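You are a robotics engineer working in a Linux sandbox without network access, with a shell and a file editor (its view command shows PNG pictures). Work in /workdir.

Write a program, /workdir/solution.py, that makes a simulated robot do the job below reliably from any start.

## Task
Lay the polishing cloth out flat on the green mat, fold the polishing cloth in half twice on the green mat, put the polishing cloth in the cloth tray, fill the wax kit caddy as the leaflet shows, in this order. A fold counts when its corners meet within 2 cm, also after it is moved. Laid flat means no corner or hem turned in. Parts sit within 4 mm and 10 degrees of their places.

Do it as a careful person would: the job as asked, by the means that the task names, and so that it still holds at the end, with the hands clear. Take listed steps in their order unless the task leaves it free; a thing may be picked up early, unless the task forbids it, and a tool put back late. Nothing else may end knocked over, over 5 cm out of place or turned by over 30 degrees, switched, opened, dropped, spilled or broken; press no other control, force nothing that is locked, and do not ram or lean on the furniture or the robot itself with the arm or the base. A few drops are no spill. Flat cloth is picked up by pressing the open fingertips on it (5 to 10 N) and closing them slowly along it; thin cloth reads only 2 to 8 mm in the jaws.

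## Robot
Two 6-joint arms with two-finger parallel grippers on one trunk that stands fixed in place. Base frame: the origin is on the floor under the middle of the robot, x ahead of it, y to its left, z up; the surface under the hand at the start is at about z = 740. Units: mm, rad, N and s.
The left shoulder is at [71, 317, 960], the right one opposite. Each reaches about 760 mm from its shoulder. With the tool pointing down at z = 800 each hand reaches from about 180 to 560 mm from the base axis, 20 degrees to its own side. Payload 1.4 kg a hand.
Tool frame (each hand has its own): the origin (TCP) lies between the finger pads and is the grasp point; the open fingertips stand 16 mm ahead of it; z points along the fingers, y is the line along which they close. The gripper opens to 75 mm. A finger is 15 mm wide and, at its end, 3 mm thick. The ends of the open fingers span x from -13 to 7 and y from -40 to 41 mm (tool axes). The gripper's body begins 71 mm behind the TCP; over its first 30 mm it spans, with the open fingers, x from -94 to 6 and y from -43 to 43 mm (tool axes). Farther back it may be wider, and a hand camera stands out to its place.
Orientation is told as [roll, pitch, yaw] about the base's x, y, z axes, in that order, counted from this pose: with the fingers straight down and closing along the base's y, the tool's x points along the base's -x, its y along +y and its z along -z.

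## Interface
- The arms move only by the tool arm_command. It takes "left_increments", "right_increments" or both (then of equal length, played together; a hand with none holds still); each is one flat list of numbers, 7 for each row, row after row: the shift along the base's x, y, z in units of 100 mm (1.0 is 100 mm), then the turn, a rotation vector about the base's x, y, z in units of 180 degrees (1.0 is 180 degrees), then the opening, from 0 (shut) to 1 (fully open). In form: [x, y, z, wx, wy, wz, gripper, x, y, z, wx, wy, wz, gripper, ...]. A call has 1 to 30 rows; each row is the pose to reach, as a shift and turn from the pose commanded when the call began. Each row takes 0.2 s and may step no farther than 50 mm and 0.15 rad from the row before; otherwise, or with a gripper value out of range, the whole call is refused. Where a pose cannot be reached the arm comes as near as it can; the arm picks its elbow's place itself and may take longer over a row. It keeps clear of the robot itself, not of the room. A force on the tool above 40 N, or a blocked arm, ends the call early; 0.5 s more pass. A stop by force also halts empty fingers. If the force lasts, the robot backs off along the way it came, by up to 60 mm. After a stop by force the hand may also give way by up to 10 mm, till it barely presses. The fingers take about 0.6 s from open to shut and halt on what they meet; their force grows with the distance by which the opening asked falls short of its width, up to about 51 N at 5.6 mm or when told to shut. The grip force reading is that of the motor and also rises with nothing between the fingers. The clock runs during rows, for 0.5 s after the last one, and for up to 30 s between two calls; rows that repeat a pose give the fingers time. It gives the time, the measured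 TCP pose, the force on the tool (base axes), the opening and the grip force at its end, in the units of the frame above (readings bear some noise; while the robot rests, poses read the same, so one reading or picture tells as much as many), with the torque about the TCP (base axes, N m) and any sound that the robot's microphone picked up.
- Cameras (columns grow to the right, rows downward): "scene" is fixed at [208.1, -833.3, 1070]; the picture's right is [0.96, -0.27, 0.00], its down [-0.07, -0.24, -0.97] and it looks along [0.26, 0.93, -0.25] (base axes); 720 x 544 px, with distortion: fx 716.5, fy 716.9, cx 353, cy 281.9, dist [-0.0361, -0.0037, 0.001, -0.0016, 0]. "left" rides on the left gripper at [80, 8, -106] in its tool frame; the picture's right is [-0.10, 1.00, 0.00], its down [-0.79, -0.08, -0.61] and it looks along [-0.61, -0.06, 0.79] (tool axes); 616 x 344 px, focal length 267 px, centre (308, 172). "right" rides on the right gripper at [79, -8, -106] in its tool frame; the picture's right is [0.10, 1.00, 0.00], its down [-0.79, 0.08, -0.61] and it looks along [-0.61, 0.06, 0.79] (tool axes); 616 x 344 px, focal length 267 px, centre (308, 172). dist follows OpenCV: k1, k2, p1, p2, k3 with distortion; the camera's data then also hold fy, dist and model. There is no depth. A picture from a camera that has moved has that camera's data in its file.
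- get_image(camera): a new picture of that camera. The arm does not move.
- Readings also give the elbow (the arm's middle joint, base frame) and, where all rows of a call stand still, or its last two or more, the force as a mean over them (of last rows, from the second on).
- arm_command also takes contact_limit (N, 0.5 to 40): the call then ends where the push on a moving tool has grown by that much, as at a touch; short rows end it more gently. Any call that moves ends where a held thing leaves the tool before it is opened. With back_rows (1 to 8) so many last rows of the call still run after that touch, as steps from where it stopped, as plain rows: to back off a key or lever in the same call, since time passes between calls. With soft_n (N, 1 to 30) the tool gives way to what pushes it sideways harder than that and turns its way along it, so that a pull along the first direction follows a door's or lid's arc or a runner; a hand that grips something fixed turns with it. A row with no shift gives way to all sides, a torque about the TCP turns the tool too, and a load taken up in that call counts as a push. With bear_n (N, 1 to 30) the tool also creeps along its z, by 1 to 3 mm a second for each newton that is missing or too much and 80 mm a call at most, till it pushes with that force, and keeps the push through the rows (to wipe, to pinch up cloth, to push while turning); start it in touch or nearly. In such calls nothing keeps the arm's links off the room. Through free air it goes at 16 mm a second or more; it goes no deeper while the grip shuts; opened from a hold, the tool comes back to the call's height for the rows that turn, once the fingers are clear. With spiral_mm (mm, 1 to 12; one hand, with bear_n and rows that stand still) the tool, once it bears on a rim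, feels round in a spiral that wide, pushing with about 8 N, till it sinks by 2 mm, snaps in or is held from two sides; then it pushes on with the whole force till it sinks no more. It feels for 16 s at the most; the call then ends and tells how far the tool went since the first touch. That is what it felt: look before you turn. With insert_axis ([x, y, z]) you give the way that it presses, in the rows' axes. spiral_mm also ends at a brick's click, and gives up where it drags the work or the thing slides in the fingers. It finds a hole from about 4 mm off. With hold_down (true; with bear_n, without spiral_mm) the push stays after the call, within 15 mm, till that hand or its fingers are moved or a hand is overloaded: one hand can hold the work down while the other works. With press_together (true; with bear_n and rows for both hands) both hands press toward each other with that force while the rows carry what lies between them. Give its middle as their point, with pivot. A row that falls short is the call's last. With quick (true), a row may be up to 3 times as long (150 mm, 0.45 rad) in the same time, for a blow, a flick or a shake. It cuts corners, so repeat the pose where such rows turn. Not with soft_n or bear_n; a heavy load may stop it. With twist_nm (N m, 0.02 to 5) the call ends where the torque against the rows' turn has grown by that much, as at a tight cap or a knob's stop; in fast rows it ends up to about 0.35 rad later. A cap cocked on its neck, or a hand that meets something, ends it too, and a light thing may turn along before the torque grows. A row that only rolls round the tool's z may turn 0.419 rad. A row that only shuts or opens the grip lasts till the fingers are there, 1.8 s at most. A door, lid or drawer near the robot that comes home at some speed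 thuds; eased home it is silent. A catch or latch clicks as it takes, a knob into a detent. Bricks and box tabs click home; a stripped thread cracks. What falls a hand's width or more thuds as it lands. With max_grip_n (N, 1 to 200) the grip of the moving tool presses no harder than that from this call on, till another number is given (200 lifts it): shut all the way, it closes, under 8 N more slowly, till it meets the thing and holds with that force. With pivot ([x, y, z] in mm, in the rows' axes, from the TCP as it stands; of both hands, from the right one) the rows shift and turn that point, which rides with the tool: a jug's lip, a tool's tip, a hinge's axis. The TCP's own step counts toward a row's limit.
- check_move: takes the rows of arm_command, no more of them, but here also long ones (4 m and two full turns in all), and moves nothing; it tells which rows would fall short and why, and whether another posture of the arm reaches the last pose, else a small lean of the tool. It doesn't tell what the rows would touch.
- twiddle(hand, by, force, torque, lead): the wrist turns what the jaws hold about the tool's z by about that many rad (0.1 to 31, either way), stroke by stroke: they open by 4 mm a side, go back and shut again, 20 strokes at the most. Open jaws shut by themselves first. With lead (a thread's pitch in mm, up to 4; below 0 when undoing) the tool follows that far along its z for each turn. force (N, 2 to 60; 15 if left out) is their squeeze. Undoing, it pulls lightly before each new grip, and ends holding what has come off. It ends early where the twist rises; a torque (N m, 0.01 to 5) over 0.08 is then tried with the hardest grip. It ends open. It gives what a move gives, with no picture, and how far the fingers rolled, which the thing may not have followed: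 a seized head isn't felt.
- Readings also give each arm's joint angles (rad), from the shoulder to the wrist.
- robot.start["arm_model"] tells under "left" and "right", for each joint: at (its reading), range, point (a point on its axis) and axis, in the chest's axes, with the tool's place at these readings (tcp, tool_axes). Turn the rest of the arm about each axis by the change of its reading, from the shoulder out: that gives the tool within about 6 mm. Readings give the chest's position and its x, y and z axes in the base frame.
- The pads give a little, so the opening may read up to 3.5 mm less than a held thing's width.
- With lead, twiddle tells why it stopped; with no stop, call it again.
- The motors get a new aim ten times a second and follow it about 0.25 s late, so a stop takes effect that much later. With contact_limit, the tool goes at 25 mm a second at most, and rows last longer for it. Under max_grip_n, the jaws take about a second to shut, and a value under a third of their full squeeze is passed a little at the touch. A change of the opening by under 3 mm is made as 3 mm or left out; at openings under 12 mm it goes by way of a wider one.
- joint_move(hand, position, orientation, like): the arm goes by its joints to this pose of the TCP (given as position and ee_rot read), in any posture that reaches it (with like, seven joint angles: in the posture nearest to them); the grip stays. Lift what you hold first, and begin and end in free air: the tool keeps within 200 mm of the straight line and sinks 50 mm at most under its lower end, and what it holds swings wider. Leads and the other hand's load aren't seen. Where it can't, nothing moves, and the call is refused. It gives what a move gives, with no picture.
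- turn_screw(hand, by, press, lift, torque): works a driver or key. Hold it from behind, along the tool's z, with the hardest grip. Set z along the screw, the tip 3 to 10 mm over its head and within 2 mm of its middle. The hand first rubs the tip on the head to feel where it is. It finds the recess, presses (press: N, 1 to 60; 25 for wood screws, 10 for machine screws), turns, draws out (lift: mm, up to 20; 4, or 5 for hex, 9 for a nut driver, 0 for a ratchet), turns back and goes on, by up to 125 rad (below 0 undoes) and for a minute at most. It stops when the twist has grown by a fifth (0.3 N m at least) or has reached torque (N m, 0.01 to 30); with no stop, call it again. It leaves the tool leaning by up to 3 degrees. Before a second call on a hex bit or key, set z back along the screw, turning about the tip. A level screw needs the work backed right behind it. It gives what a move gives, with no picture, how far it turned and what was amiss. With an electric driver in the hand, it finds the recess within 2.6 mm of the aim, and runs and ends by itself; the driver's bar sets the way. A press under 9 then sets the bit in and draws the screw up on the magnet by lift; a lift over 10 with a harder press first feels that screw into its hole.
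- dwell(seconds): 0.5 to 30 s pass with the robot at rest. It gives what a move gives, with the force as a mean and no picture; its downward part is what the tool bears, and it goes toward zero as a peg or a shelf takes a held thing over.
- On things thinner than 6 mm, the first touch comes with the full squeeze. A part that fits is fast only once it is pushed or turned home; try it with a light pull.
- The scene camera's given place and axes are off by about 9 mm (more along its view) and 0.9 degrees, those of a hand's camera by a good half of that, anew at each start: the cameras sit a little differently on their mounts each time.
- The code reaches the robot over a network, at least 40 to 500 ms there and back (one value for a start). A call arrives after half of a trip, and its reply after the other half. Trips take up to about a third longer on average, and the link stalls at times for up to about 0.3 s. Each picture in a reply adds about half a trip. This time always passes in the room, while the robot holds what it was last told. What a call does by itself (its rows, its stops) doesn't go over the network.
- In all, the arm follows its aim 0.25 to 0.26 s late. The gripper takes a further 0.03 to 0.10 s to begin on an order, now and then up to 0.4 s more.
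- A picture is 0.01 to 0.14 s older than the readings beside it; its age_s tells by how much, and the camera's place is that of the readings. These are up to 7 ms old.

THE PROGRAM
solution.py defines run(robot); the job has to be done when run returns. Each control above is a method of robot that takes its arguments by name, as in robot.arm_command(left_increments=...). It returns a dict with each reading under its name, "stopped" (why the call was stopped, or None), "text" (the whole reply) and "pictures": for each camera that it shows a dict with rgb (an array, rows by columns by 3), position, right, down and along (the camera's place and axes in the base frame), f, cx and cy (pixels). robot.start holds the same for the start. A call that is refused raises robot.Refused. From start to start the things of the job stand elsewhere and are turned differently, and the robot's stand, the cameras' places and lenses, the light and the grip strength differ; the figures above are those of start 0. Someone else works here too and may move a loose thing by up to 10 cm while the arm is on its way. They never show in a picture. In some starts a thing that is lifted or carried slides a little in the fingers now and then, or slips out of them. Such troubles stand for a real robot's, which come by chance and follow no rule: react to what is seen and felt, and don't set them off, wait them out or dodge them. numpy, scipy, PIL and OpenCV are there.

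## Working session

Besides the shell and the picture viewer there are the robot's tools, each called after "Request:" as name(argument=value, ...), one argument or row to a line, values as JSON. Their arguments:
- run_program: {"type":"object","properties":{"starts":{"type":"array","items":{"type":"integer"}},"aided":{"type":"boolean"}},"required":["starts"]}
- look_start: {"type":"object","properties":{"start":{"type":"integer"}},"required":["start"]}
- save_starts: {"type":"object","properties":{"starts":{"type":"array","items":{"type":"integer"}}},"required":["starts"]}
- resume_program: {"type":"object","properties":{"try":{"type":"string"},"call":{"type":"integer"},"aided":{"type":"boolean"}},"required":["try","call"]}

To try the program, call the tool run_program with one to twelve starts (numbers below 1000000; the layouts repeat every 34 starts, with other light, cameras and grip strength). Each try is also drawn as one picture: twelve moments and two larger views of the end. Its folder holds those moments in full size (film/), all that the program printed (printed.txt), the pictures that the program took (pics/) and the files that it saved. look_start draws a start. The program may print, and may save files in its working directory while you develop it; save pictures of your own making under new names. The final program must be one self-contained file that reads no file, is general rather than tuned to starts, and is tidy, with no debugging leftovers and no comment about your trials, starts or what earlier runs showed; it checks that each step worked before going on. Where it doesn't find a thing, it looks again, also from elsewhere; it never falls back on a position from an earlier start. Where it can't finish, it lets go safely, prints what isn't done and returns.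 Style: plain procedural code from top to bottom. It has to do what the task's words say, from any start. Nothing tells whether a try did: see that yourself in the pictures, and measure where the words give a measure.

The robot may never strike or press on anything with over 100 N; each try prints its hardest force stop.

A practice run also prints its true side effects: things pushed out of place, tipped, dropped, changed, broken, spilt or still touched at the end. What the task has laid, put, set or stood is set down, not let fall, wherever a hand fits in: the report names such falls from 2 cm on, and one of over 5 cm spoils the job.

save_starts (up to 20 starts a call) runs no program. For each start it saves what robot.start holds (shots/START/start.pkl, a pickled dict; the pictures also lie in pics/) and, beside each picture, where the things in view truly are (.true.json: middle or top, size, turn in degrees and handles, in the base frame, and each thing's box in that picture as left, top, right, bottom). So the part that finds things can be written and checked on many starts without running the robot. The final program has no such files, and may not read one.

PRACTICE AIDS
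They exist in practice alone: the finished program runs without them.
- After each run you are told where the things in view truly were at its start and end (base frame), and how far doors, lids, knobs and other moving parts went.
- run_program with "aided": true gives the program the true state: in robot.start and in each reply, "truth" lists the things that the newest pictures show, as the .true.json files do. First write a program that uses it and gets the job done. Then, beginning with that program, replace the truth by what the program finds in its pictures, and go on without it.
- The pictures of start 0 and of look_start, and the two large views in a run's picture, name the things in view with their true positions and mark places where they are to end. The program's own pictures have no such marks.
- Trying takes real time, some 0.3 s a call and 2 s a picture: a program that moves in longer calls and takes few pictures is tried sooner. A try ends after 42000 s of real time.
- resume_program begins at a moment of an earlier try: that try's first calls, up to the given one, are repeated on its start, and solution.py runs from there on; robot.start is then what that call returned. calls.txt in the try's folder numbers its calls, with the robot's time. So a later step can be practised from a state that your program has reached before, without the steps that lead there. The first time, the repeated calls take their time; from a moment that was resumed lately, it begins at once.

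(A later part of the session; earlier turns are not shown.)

```bash
cd /workdir; ls; wc -l src/*.py
```

```text
__pycache__
dev
pics
runs
shots
solution.py
src
start0
view
   253 src/p1_model.py
   331 src/p2_motion.py
   333 src/p3_sight.py
    72 src/p4_cloth_sight.py
   257 src/p5_cloth.py
   103 src/p6_fold.py
    47 src/x_dev.py
     3 src/x_layouts.py
    15 src/x_resume.py
  1414 total
```

```bash
cd /workdir; cat src/p1_model.py src/p2_motion.py
```

```text
"""Spread, fold and stow the polishing cloth, then fill the wax kit caddy.

Lengths are in mm and angles in rad, in the base frame. Poses are true poses: the errors of
the arms and of the hand cameras are estimated from the mat, the caddy and the fingertips.
"""
import itertools
import pickle, time  #DEV

import cv2
import numpy as np
from scipy.ndimage import gaussian_filter1d, maximum_filter1d, minimum_filter1d
from scipy.optimize import least_squares
from scipy.spatial.transform import Rotation

DEG = np.pi / 180
UP = np.array([0.0, 0.0, 1.0])
HANDS = ("left", "right")
OTHER = {"left": "right", "right": "left"}

# The robot.
SHOULDER = {"left": np.array([60.0, 300.0, 960.0]), "right": np.array([60.0, -300.0, 960.0])}
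UPPER_ARM, FOREARM, FOREARM_BEND = 264.0, np.hypot(245, 60), np.arctan2(60, 245)
WRIST_TO_TCP = np.array([44.0, 0.0, 166.3])
TOOL_DOWN = np.diag([-1.0, 1.0, -1.0])
JOINT_LOW = np.array([-2.5, -1.536, 0.035, -1.536, -1.536, -2.059])
JOINT_HIGH = np.array([2.5, 2.059, 3.054, 1.536, 1.536, 2.059])
LINK_MASS = np.array([0.15, 1.47, 0.98, 0.47, 0.4, 0.7])
STIFFNESS = np.array([80.0, 80, 80, 10, 10, 10])
FRICTION_LAG = np.array([0.22, 0.42, 0.55, 0.40, 0.45, 0.40]) * DEG
GEAR_PLAY = np.array([0.15, 0.04, 0.02, 0.02, 0.07, 0.05]) * DEG
EXTRA_TILTS = np.arange(-60, 96, 2.5) * DEG
FULL_OPENING = 75.0
TIP_AHEAD = 16.0
# A finger from its tip on: z in the tool frame, x of its curved back, its thickness.
FINGER_PROFILE = np.array([[16, -6.5, 3], [5, -15, 4.6], [-5, -22.3, 6.5], [-12, -26, 8.2], [-26, -36, 14],
                           [-40, -49, 20], [-52, -66, 23], [-63, -94, 24]])

# Errors of one arm: joint offsets, sag per N m, play under gravity, shift and lean of its
# foot, shift and turn of its camera. Both arms, the mat and the caddy share one estimate.
OFFSET, SAG, PLAY = slice(0, 6), slice(6, 12), slice(12, 18)
SHIFT, LEAN, CAMERA_SHIFT, CAMERA_TURN = slice(18, 21), slice(21, 24), slice(24, 27), slice(27, 30)
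ERROR_MEAN = np.r_[np.zeros(6), np.array([0, .03, .1, .2, 0, 0, 0, 0, 0, .1, .1, .35]) * DEG, np.zeros(12)]
ERROR_SPREAD = np.r_[np.array([.7, 1, 1.5, 2, 2, 2.5, 0, .1, .15, .4, .3, 0, 0, .05, .08, .2, .15, .3]) * DEG,
                     7, 3, 3, .3 * DEG, .6 * DEG, 0, 3.5, 3.5, 3.5, np.full(3, .45 * DEG)]
SLOTS = {"left": slice(0, 30), "right": slice(30, 60), "mat": slice(60, 63), "caddy": slice(63, 66)}

# The things of the job.
TABLE_Z, MAT_Z = 740.0, 743.0
MAT_HALF = np.array([180.0, 210.0])
CLOTH_HALF = np.array([150.0, 180.0])
PINCH_PUSH, RIDGE_OPENING = 8.0, 50.0

state = {}


class GiveUp(Exception):
    """The job cannot be carried on."""


def log(*words):  #DEV
    with np.printoptions(precision=1, suppress=True, linewidth=200), open("log.txt", "a") as f:  #DEV
        print("%6.1f %5d" % (state["reading"]["time_s"], time.time() - state["t0"]), *words, file=f)  #DEV


# ---------------------------------------------------------------- geometry

def turn(axis, angle):
    """Rotation matrices about the x (0), y (1) or z (2) axis."""
    angle = np.asarray(angle, float)
    matrix = np.zeros(angle.shape + (3, 3))
    i, j = (axis + 1) % 3, (axis + 2) % 3
    matrix[..., axis, axis] = 1
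    matrix[..., i, i] = matrix[..., j, j] = np.cos(angle)
    matrix[..., j, i] = np.sin(angle)
    matrix[..., i, j] = -np.sin(angle)
    return matrix


def spun(vector):
    return Rotation.from_rotvec(vector).as_matrix()


def turn_between(first, second):
    return Rotation.from_matrix(second @ first.T).as_rotvec()


def apply(matrix, vector):
    return np.einsum("...ij,...j->...i", matrix, vector)


def length(vector):
    return np.linalg.norm(vector, axis=-1)


def unit(vector):
    vector = np.asarray(vector, float)
    return vector / (length(vector)[..., None] + 1e-9)


def bearing(vector):
    return np.arctan2(vector[..., 1], vector[..., 0])


def heading(angle):
    return np.stack([np.cos(angle), np.sin(angle)], -1)


def wrapped(angle):
    return (angle + np.pi) % (2 * np.pi) - np.pi


def across(vector):
    return np.stack([-vector[..., 1], vector[..., 0]], -1)


def at_height(xy, z):
    xy = np.asarray(xy, float)[..., :2]
    return np.concatenate([xy, np.broadcast_to(np.asarray(z, float)[..., None], xy.shape[:-1] + (1,))], -1)


def combinations(*choices):
    """One flat array for each argument, together holding every combination."""
    return [grid.ravel() for grid in np.meshgrid(*choices, indexing="ij")]


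def tool_turn(yaw, tilt=0.0, side=0.0, spin=0.0):
    """Tool axes: fingers down and facing yaw, then tilted forward, to the side, and spun."""
    return turn(2, yaw) @ turn(1, -np.asarray(tilt)) @ turn(0, side) @ turn(2, spin) @ TOOL_DOWN


# ---------------------------------------------------------------- arm model

def chain(hand, q):
    """Joint places, joint axes, TCP and tool axes of a flawless arm."""
    frame = turn(2, q[..., 0])
    place = SHOULDER[hand] + np.zeros(q.shape[:-1] + (3,))
    places, axes = [place], [frame[..., 2]]
    steps = (((20, 0, 0), 1, 0), ((0, 0, UPPER_ARM), 1, np.pi / 2), ((245, 0, 60), 1, np.pi / 2),
             ((0, 0, -74), 0, 0), ((0, 0, 0), 2, 0))
    for joint, (link, axis, zero) in enumerate(steps, 1):
        place = place + frame @ np.array(link, float)
        frame = frame @ turn(axis, q[..., joint] - zero)
        places.append(place)
        axes.append(frame[..., axis])
    frame = frame @ TOOL_DOWN
    return np.stack(places, -2), np.stack(axes, -2), place + frame @ WRIST_TO_TCP, frame


def solve_chain(hand, position, axes):
    """Joint angles of a flawless arm; not a number where the pose is too far."""
    wrist = position - axes @ WRIST_TO_TCP - SHOULDER[hand]
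    swing = bearing(wrist)
    rest = turn(2, -swing) @ axes @ TOOL_DOWN
    pitch = np.arctan2(rest[..., 0, 2], rest[..., 2, 2])
    out = length(wrist[..., :2]) - 20 + 74 * np.sin(pitch)
    up = wrist[..., 2] + 74 * np.cos(pitch)
    span = np.hypot(out, up)
    with np.errstate(invalid="ignore"):
        shoulder = np.arctan2(out, up) - np.arccos((UPPER_ARM ** 2 + span ** 2 - FOREARM ** 2) / (2 * UPPER_ARM * span))
        elbow = np.arccos((span ** 2 - UPPER_ARM ** 2 - FOREARM ** 2) / (2 * UPPER_ARM * FOREARM)) + FOREARM_BEND
    return np.stack([swing, shoulder, elbow, pitch - shoulder - elbow + np.pi,
                     -np.arcsin(np.clip(rest[..., 1, 2], -1, 1)), np.arctan2(rest[..., 1, 0], rest[..., 1, 1])], -1)


def gravity_torque(hand, q):
    places, axes, _, tool = chain(hand, q)
    centres = (places + np.concatenate([places[..., 1:, :], places[..., 5:, :]], -2)) / 2
    centres[..., 5, :] += tool @ np.array([5.0, 0.0, 70.0])
    weight = 9.81e-3 * LINK_MASS[:, None]
    moment = np.flip(np.cumsum(np.flip(weight * centres, -2), -2), -2) - np.cumsum(weight[::-1], 0)[::-1] * places
    return np.sum(np.cross(UP, moment) * axes, -1)


def yielding(hand, q):
    """How far the motors' aims lie beyond q for each newton with which the fingertips press down."""
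    places, axes, position, tool = chain(hand, q)
    tips = position + TIP_AHEAD * tool[..., 2]
    return -1e-3 * np.cross(axes, tips[..., None, :] - places)[..., 2] / STIFFNESS


def errors_of(name):
    return state["estimate"][SLOTS[name]]


def joint_error(hand, q):
    errors, torque = errors_of(hand), gravity_torque(hand, q)
    return errors[OFFSET] + errors[SAG] * torque + errors[PLAY] * np.tanh(torque / 0.05)


def true_pose(hand, q, sense=0.0):
    """Where the tool is when the motors read q; sense is the way that each joint last went."""
    errors = errors_of(hand)
    _, _, position, axes = chain(hand, q + joint_error(hand, q) - GEAR_PLAY * sense)
    lean = spun(errors[LEAN])
    return SHOULDER[hand] + errors[SHIFT] + (position - SHOULDER[hand]) @ lean.T, lean @ axes


def motor_angles(hand, position, axes):
    errors = errors_of(hand)
    lean = spun(errors[LEAN])
    q = solve_chain(hand, SHOULDER[hand] + (position - SHOULDER[hand] - errors[SHIFT]) @ lean, lean.T @ axes)
    return q - joint_error(hand, q - errors[OFFSET])


def slack(q):
    """How far the joints are from their ends and the arm from being stretched; below 0 is out of reach."""
    ends = np.minimum(q - JOINT_LOW, JOINT_HIGH - q).min(-1) - 0.035
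    return np.nan_to_num(np.minimum(ends, (q[..., 2] - FOREARM_BEND - 0.3) / 2), nan=-1.0)


def camera_pose(hand, position, axes):
    errors, (place, turned) = errors_of(hand), state["mount"][hand]
    return position + axes @ (place + errors[CAMERA_SHIFT]), axes @ spun(errors[CAMERA_TURN]) @ turned


def read_angles(hand):
    angles, sign = state["reading"][hand + "_joint angles"], 1 if hand == "left" else -1
    return np.array([-sign * angles[0], angles[1], angles[3], angles[4], sign * (angles[5] - np.pi / 2), sign * angles[6]])


def read_sense(hand):
    return np.tanh((state["aim"][hand] - read_angles(hand)) / 0.004)


def tool_pose(hand):
    return true_pose(hand, read_angles(hand), read_sense(hand))


def jaw_width(hand):
    return state["reading"][hand + "_grip_width"]


def wake(robot):
    """Take over the start readings; nothing is known yet of the room."""
    state.clear()
    state.update(robot=robot, reading=robot.start, aim={}, goal={}, sense={}, push={}, grip={}, mount={}, lens={},
                 holding={}, parts={}, fixtures={}, pictures=[])
    state["t0"] = time.time()  #DEV
    state["estimate"] = np.r_[ERROR_MEAN, ERROR_MEAN, np.zeros(6)]
    state["doubt"] = np.diag(np.r_[ERROR_SPREAD, ERROR_SPREAD, np.zeros(6)] ** 2)
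    for hand in HANDS:
        q, picture = read_angles(hand), robot.start["pictures"][hand]
        _, _, position, axes = chain(hand, q)
        state["aim"][hand], state["goal"][hand], state["sense"][hand], state["push"][hand] = q, q, np.zeros(6), 0.0
        state["grip"][hand] = jaw_width(hand)
        state["mount"][hand] = (axes.T @ (picture["position"] - position), axes.T @ given_axes(picture))
        state["lens"][hand] = (picture["f"], np.array([picture["cx"], picture["cy"]]), picture["rgb"].shape[1::-1])


def given_axes(picture):
    return Rotation.from_matrix(np.array([picture["right"], picture["down"], picture["along"]]).T).as_matrix()


# ---------------------------------------------------------------- clearance

def hand_points(opening):
    """Points on the fingers, the gripper's body and the camera's stick, in the tool frame."""
    points = []
    for z, back, thick in FINGER_PROFILE:
        for x, side in itertools.product(np.linspace(6, back, 2 + int(6 - back) // 22), (-1, 1)):
            points += [(x, side * opening / 2, z), (x, side * (opening / 2 + thick * (1 - (6 - x) / 170)), z)]
    points += itertools.product((-94, -69, -44, -19, 6), (-47, -24, 0, 24, 47), (-71, -98))
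    points += [(x, 0, -112) for x in (20, 40, 60)]
    points += itertools.product((70, 102), (-19, 19), (-98, -128))
    return np.array(points, float)


def arm_balls(hand, q):
    """Centres and radii of balls that cover the wrist and the two long links."""
    places, _, position, axes = chain(hand, q + errors_of(hand)[OFFSET])
    shoulder, elbow, knuckle, wrist = (places[..., k, :] for k in (1, 2, 3, 4))
    centres = [wrist + axes[..., 2] * 40, wrist, (wrist + knuckle) / 2, knuckle]
    centres += [elbow + (knuckle - elbow) * k / 4 for k in range(4)] + [(shoulder + elbow) / 2]
    return np.stack(centres, -2) + errors_of(hand)[SHIFT], np.array([36, 52, 52, 42, 45, 40, 40, 40, 45.0])


def box_distance(points, box):
    centre, axes, half = box
    beyond = np.abs((points - centre) @ axes) - half
    return length(np.maximum(beyond, 0)) + np.minimum(beyond.max(-1), 0)


def post_distance(points, xy, radius, top):
    out, up = length(points[..., :2] - xy) - radius, points[..., 2] - top
    return np.hypot(np.maximum(out, 0), np.maximum(up, 0)) + np.minimum(np.maximum(out, up), 0)


def room_distance(points, ignore=()):
    """Distance from points to the nearest thing that stands on the table or belongs to the robot's trunk."""
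    nearest = box_distance(points, (np.array([-20.0, 0, 875]), np.eye(3), np.array([150.0, 400, 45])))
    nearest = np.minimum(nearest, post_distance(points, np.array([-40.0, 0]), 60, 1700))
    for name, box in state["fixtures"].items():
        if name not in ignore:
            nearest = np.minimum(nearest, box_distance(points, box))
    for name, part in state["parts"].items():
        if name not in ignore:
            for radius, height in part["shape"]:
                nearest = np.minimum(nearest, post_distance(points, part["xy"], radius, part["foot"] + height))
    return nearest


def clearance(hand, q, opening, ignore=(), other=None):
    """Least gap between an arm at q and the room or the other arm; the fingertips may touch the table."""
    position, axes = true_pose(hand, q)
    model = hand_points(opening)
    points = position[..., None, :] + model @ np.swapaxes(axes, -1, -2)
    centres, radii = arm_balls(hand, q)
    gap = np.minimum(room_distance(points, ignore).min(-1), (room_distance(centres[..., :8, :], ignore) - radii[:8]).min(-1))
    gap = np.minimum(gap, points[..., model[:, 2] < -30, 2].min(-1) - TABLE_Z)
    if "arm" not in ignore:
        other = state["goal"][OTHER[hand]] if other is None else other
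        gap = np.minimum(gap, arms_gap(hand, q, other))
    return np.nan_to_num(gap, nan=-99.0)


def arms_gap(hand, q, other):
    """Least gap between this arm at q and the other one at its angles."""
    pairs = np.array([[0, 12, -2, 16], [-15, 18, -30, 22], [-48, 20, -56, 24], [-10, 20, -58, 22], [-72, 22, -85, 27], [-22, 22, -85, 27]], float)
    hand_balls = np.vstack([pairs, pairs * (1, -1, 1, 1), [[45, 0, -112, 13], [86, 0, -112, 26]]])
    balls = []
    for name, angles in ((hand, q), (OTHER[hand], other)):
        centres, radii = arm_balls(name, angles)
        position, axes = true_pose(name, angles)
        balls.append((np.concatenate([centres, position[..., None, :] + hand_balls[:, :3] @ np.swapaxes(axes, -1, -2)], -2),
                      np.r_[radii, hand_balls[:, 3]]))
    (mine, my_radii), (theirs, their_radii) = balls
    squares = np.sum(mine ** 2, -1)[..., :, None] + np.sum(theirs ** 2, -1)[..., None, :] - 2 * mine @ np.swapaxes(theirs, -1, -2)
    return (np.sqrt(np.abs(squares)) - my_radii[:, None] - their_radii).min((-1, -2))


# ---------------------------------------------------------------- motion

def goal_pose(hand):
    return true_pose(hand, state["goal"][hand])


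def straight(first, second, count):
    """Poses on the line from one pose to another, without the first."""
    share = np.arange(1, count + 1)[:, None] / count
    return first[0] + share * (second[0] - first[0]), spun(share * turn_between(first[1], second[1])) @ first[1]


def line_rows(hand, start, position, axes, step):
    first = true_pose(hand, start)
    count = max(length(position - first[0]) / step, length(turn_between(first[1], axes)) / min(0.12, step / 120))
    return motor_angles(hand, *straight(first, (position, axes), int(np.ceil(count + 1e-6))))


def joint_rows(hand, start, end, step):
    shares = np.linspace(0, 1, 41)
    effort = np.r_[0, np.cumsum(row_effort(hand, start + shares[:, None] * (end - start), step, 0.12) + 1e-9)]
    shares = np.interp(np.linspace(0, effort[-1], int(np.ceil(effort[-1])) + 1)[1:], effort, shares)
    return start + shares[:, None] * (end - start)


def play(paths, grips=None, rest=0, push=0.0, **options):
    """Run rows of motor angles, for one hand or both, pressing down with push. Tells whether all were carried out."""
    grips = grips or {}
    count = rest + max([len(rows) for rows in paths.values()] + [np.size(grip) for grip in grips.values()])
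    tracks, pieces = {}, np.ones(count, int)
    for hand in set(paths) | set(grips):
        rows, grip = np.reshape(paths.get(hand, state["goal"][hand]), (-1, 6)), np.atleast_1d(grips.get(hand, state["grip"][hand]))
        if np.isnan(rows).any():
            raise GiveUp("a pose is out of reach")
        aims = motor_aims(hand, prolonged(rows, count), prolonged(np.atleast_1d(push), count))
        tracks[hand] = aims, prolonged(grip, count)
        pieces = np.maximum(pieces, np.ceil(row_effort(hand, aims, 47.0, 0.14)).astype(int))
    marks = np.concatenate([row + np.arange(1, number + 1) / number for row, number in enumerate(pieces)])
    for begin in range(0, len(marks), 30):
        increments = {}
        for hand, (aims, grip) in tracks.items():
            chunk = marks[begin:begin + 30]
            rows = np.stack([np.interp(chunk, np.arange(count + 1), column) for column in aims.T], -1)
            increments[hand + "_increments"] = to_increments(hand, rows, grip[np.ceil(chunk).astype(int) - 1])
        reading = state["reading"] = state["robot"].arm_command(**increments, **options)
        state.setdefault("calls", []).append(({hand: state["aim"][hand].copy() for hand in HANDS}, {k: v for k, v in reading.items() if k != "pictures"}, options))  #DEV
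        for hand in tracks:  #DEV
            log(" ", hand, len(increments[hand + "_increments"]) // 7, "rows to", goal_pose(hand)[0], "off", tool_pose(hand)[0] - goal_pose(hand)[0], "F", reading[hand + "_force"], "w", jaw_width(hand), reading["stopped"] or "", [(k, v) for k, v in reading.items() if not k.startswith(("left_", "right_", "chest", "time", "text", "pictures", "stopped", "truth", "left joints", "right joints", "stops so far"))] or "")  #DEV
        if reading["stopped"] or any("out of reach" in key for key in reading):
            log("  TEXT", [line for line in reading["text"].splitlines() if not line.startswith(("left_", "right_", "chest", "time", "left joints", "right joints"))])  #DEV
            for hand in tracks:
                state["goal"][hand] = state["aim"][hand] = read_angles(hand)
                state["sense"][hand], state["push"][hand] = np.zeros(6), 0.0
            return False
    return True


def prolonged(rows, count):
    return rows[np.minimum(np.arange(count), len(rows) - 1)]


def row_effort(hand, rows, step, swing):
    """The steps from row to row, as shares of the longest allowed shift or turn."""
    _, _, positions, axes = chain(hand, rows)
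    turns = Rotation.from_matrix(axes[1:] @ np.swapaxes(axes[:-1], 1, 2)).magnitude()
    return np.maximum(length(np.diff(positions, axis=0)) / step, turns / swing)


def motor_aims(hand, rows, pushes):
    """The aims for the motors, from the present one on: each joint is led by as much as friction and the push hold it back."""
    aims = [state["aim"][hand]]
    for q, push in zip(rows, pushes):
        changed = np.any(q != state["goal"][hand]) or push != state["push"][hand]
        state["sense"][hand] = np.clip(state["sense"][hand] + (q - state["goal"][hand]) / 0.003, -1, 1)
        state["goal"][hand], state["push"][hand] = q, push
        aims.append(q + FRICTION_LAG * state["sense"][hand] + push * yielding(hand, q) if changed else aims[-1])
    return np.array(aims)


def to_increments(hand, aims, grips):
    _, _, origin, origin_axes = chain(hand, state["aim"][hand])
    _, _, positions, axes = chain(hand, aims)
    state["aim"][hand], state["grip"][hand] = aims[-1], grips[-1]
    rows = np.c_[(positions - origin) / 100, turn_between(origin_axes, axes) / np.pi, np.clip(np.divide(grips, FULL_OPENING), 0, 1)]
    return rows.ravel().tolist()


def slide(hand, position, axes=None, step=25.0, grip=None, **options):
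    """Move the tool on a straight line."""
    axes = goal_pose(hand)[1] if axes is None else axes
    rows = line_rows(hand, state["goal"][hand], np.asarray(position, float), axes, step)
    return play({hand: rows}, None if grip is None else {hand: grip}, **options)


def settle(hands, within=1.5, tries=2):
    """Push the joints that friction has left short of their goal."""
    for _ in range(tries):
        increments = {}
        for hand in hands:
            if length(tool_pose(hand)[0] - goal_pose(hand)[0]) > within:
                q, aim = read_angles(hand), state["aim"][hand]
                missing = state["goal"][hand] + GEAR_PLAY * read_sense(hand) - q
                way = np.sign(missing)
                pushed = q + missing + way * np.maximum(FRICTION_LAG * 0.8, way * (aim - q))
                pushed = np.where(np.abs(missing) > 0.1 * DEG, pushed, aim)
                pushed = state["goal"][hand] + np.clip(pushed - state["goal"][hand], -2 * DEG, 2 * DEG)
                increments[hand + "_increments"] = to_increments(hand, pushed[None], [state["grip"][hand]])
        if not increments:
            return
        state["reading"] = state["robot"].arm_command(**increments)
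        log("  settle", [tool_pose(hand)[0] - goal_pose(hand)[0] for hand in hands])  #DEV


def raised(hand, q, rise, retreat):
    """The posture that holds the tool higher and nearer, tilted outward as far as the wrist needs; or None."""
    position, axes = true_pose(hand, q)
    outward = np.array([np.cos(q[0]), np.sin(q[0]), 0.0])
    tilt, back = combinations(np.arange(0, 70, 6) * DEG, np.array([0.0, 25, 50, -25]))
    options = motor_angles(hand, position + rise * UP - (back[:, None] + retreat) * outward, spun(tilt[:, None] * np.cross(outward, UP)) @ axes)
    cost = np.where(slack(options) > 0.01, tilt + np.abs(back) / 60, np.inf)
    return options[np.argmin(cost)] if np.isfinite(cost.min()) else None


def route(hand, end, opening, ignore=(), step=42.0, load=None):
    """Rows to a posture that keep clear of the room: direct if possible, else over the top."""
    start = state["goal"][hand]

    def gaps(rows):
        gap = clearance(hand, rows, opening, ignore)
        position, axes = true_pose(hand, rows)
        gap = np.minimum(gap, position[:, 2] - MAT_Z)
        if load is not None:
            points = position[:, None] + load @ np.swapaxes(axes, 1, 2)
            gap = np.minimum(gap, np.minimum(room_distance(points, ignore), points[..., 2] - TABLE_Z).min(-1))
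        return gap

    first, last = gaps(np.array([start, end]))
    best, best_score = None, -np.inf
    for away, toward in sorted(itertools.product(((0, 0), (50, 0), (110, 0), (30, 65), (180, 0)), repeat=2), key=np.sum):
        stops = [start, raised(hand, start, *away) if any(away) else start, raised(hand, end, *toward) if any(toward) else end, end]
        if any(stop is None for stop in stops):
            continue
        legs = [(a, b) for a, b in zip(stops, stops[1:]) if a is not b]
        fine = np.vstack([joint_rows(hand, a, b, 14.0) for a, b in legs])
        way = np.cumsum(length(np.diff(true_pose(hand, np.vstack([start, fine]))[0], axis=0)))
        wanted = np.minimum(25, np.minimum(first - 2 + 0.2 * way, last - 2 + 0.2 * (way[-1] - way)))
        score = (gaps(fine) - wanted).min()
        if score > best_score:
            best, best_score = legs, score
        if score >= 0:
            break
    if best_score < -15:
        return None
    return np.vstack([joint_rows(hand, a, b, step) for a, b in best])


def leaning(hand, position, axes):
    """Tilt, side tilt and spin of the tool, counted from the way that the arm reaches; the spin within the wrist's range."""
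    rest = turn(2, -bearing(position - SHOULDER[hand])) @ axes @ TOOL_DOWN
    return np.stack([-np.arctan2(rest[..., 0, 2], rest[..., 2, 2]), -np.arcsin(rest[..., 1, 2]),
                     np.clip(np.arctan2(rest[..., 1, 0], rest[..., 1, 1]), -1.85, 1.85)], -1)


def tilted_postures(hand, positions, leanings, ignore=()):
    """For each position the postures with that leaning and any further tilt, and what each of them costs."""
    tilt, side, spin = leanings.T[..., None]
    options = motor_angles(hand, positions[:, None], tool_turn(bearing(positions - SHOULDER[hand])[:, None], tilt + EXTRA_TILTS, side, spin))
    usable = (slack(options) > 0) & (np.abs(tilt + EXTRA_TILTS) < 40 * DEG + (positions[:, 2:] - MAT_Z - 20) / 200)
    gap = np.zeros(usable.shape)
    gap[usable] = clearance(hand, options[usable], 10.0, ("arm", *ignore))
    return options, np.where(gap > 0, EXTRA_TILTS ** 2 + (np.maximum(20 - gap, 0) / 10) ** 2, np.inf)


def carry_rows(hand, positions, axes, ignore=()):
    """Rows that take the TCP through the positions and end with these axes, tilted outward as far as the arm needs.

    A position that cannot be held is drawn toward the middle of the arm's range.
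    """
    leanings = np.linspace(leaning(hand, *goal_pose(hand)), leaning(hand, positions[-1], axes), len(positions) + 1)[1:]
    options, cost = tilted_postures(hand, positions, leanings, ignore)
    for _ in range(20):
        beyond = ~np.isfinite(cost.min(1))
        if not beyond.any():
            break
        log("BEYOND", hand, positions[beyond].round().tolist())  #DEV
        easy = SHOULDER[hand] + at_height(380 * unit((positions - SHOULDER[hand])[:, :2]), -60)
        positions = positions + 8 * beyond[:, None] * unit(easy - positions)
        options[beyond], cost[beyond] = tilted_postures(hand, positions[beyond], leanings[beyond], ignore)
    else:
        raise GiveUp("the %s hand cannot carry the cloth that way" % hand)
    cost[-1] *= 20
    jump = 16 * (EXTRA_TILTS[:, None] - EXTRA_TILTS) ** 2
    total, came_from = 16 * EXTRA_TILTS ** 2 + cost[0], []
    for row_cost in cost[1:]:
        came_from.append(np.argmin(total + jump, 1))
        total = np.min(total + jump, 1) + row_cost
    chosen = [int(np.argmin(total))]
    for links in came_from[::-1]:
        chosen.append(links[chosen[-1]])
    return options[np.arange(len(positions)), chosen[::-1]]


def carry(ways, step, axes=None, ignore=()):
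    """Take one hand or both along their points, in step with each other, and on again if a slip ends the call."""
    ways = {hand: np.vstack([goal_pose(hand)[0], way]) for hand, way in ways.items()}
    legs = np.max([length(np.diff(way, axis=0)) for way in ways.values()], 0)
    along = np.r_[0, np.cumsum(legs + 1e-6)]
    marks = np.linspace(0, along[-1], int(np.ceil(along[-1] / step)) + 1)[1:]
    paths = {hand: carry_rows(hand, np.stack([np.interp(marks, along, column) for column in way.T], -1),
                              axes[hand] if axes else goal_pose(hand)[1], ignore) for hand, way in ways.items()}
    for _ in range(3):
        if play(paths):
            return True
        if "left the tool" not in str(state["reading"]["stopped"]):
            break
        reached = np.argmin(sum(length(rows - state["goal"][hand]) for hand, rows in paths.items()))
        paths = {hand: rows[reached:] for hand, rows in paths.items()}
    return False


def within_reach(points, axes, way, ignore=()):
    """The least shift along a way after which each hand can hold its point, with a little to spare."""
    for shift in sorted(np.arange(-240, 241, 10.0), key=abs):
        for hand, point in points.items():
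            positions = point + np.outer([shift - 6, shift + 6], at_height(way, 0))
            if not np.isfinite(tilted_postures(hand, positions, leaning(hand, positions, axes[hand]), ignore)[1].min(1)).all():
                break
        else:
            return shift
    return 0.0


def travel(hand, end, grip=None, ignore=(), step=42.0, load=None):
    """Go to a posture through free air."""
    opening = state["grip"][hand] if grip is None else grip
    rows = route(hand, end, max(opening, jaw_width(hand)), ignore, step, load)
    if rows is None and OTHER[hand] not in state["holding"]:
        park(OTHER[hand])
        rows = route(hand, end, max(opening, jaw_width(hand)), ignore, step, load)
    if rows is None:
        raise GiveUp("there is no free way for the %s arm" % hand)
    return play({hand: rows}, {hand: opening})


def park(hand):
    """Fold an arm away, high up on its own side."""
    sign = 1 if hand == "left" else -1
    q = np.array([sign * 0.75, -0.15, 1.65, 1.35, 0.0, 0.0])
    if np.abs(state["goal"][hand] - q).max() > 0.05:
        rows = route(hand, q, jaw_width(hand))
        if rows is not None:
            play({hand: rows})
```

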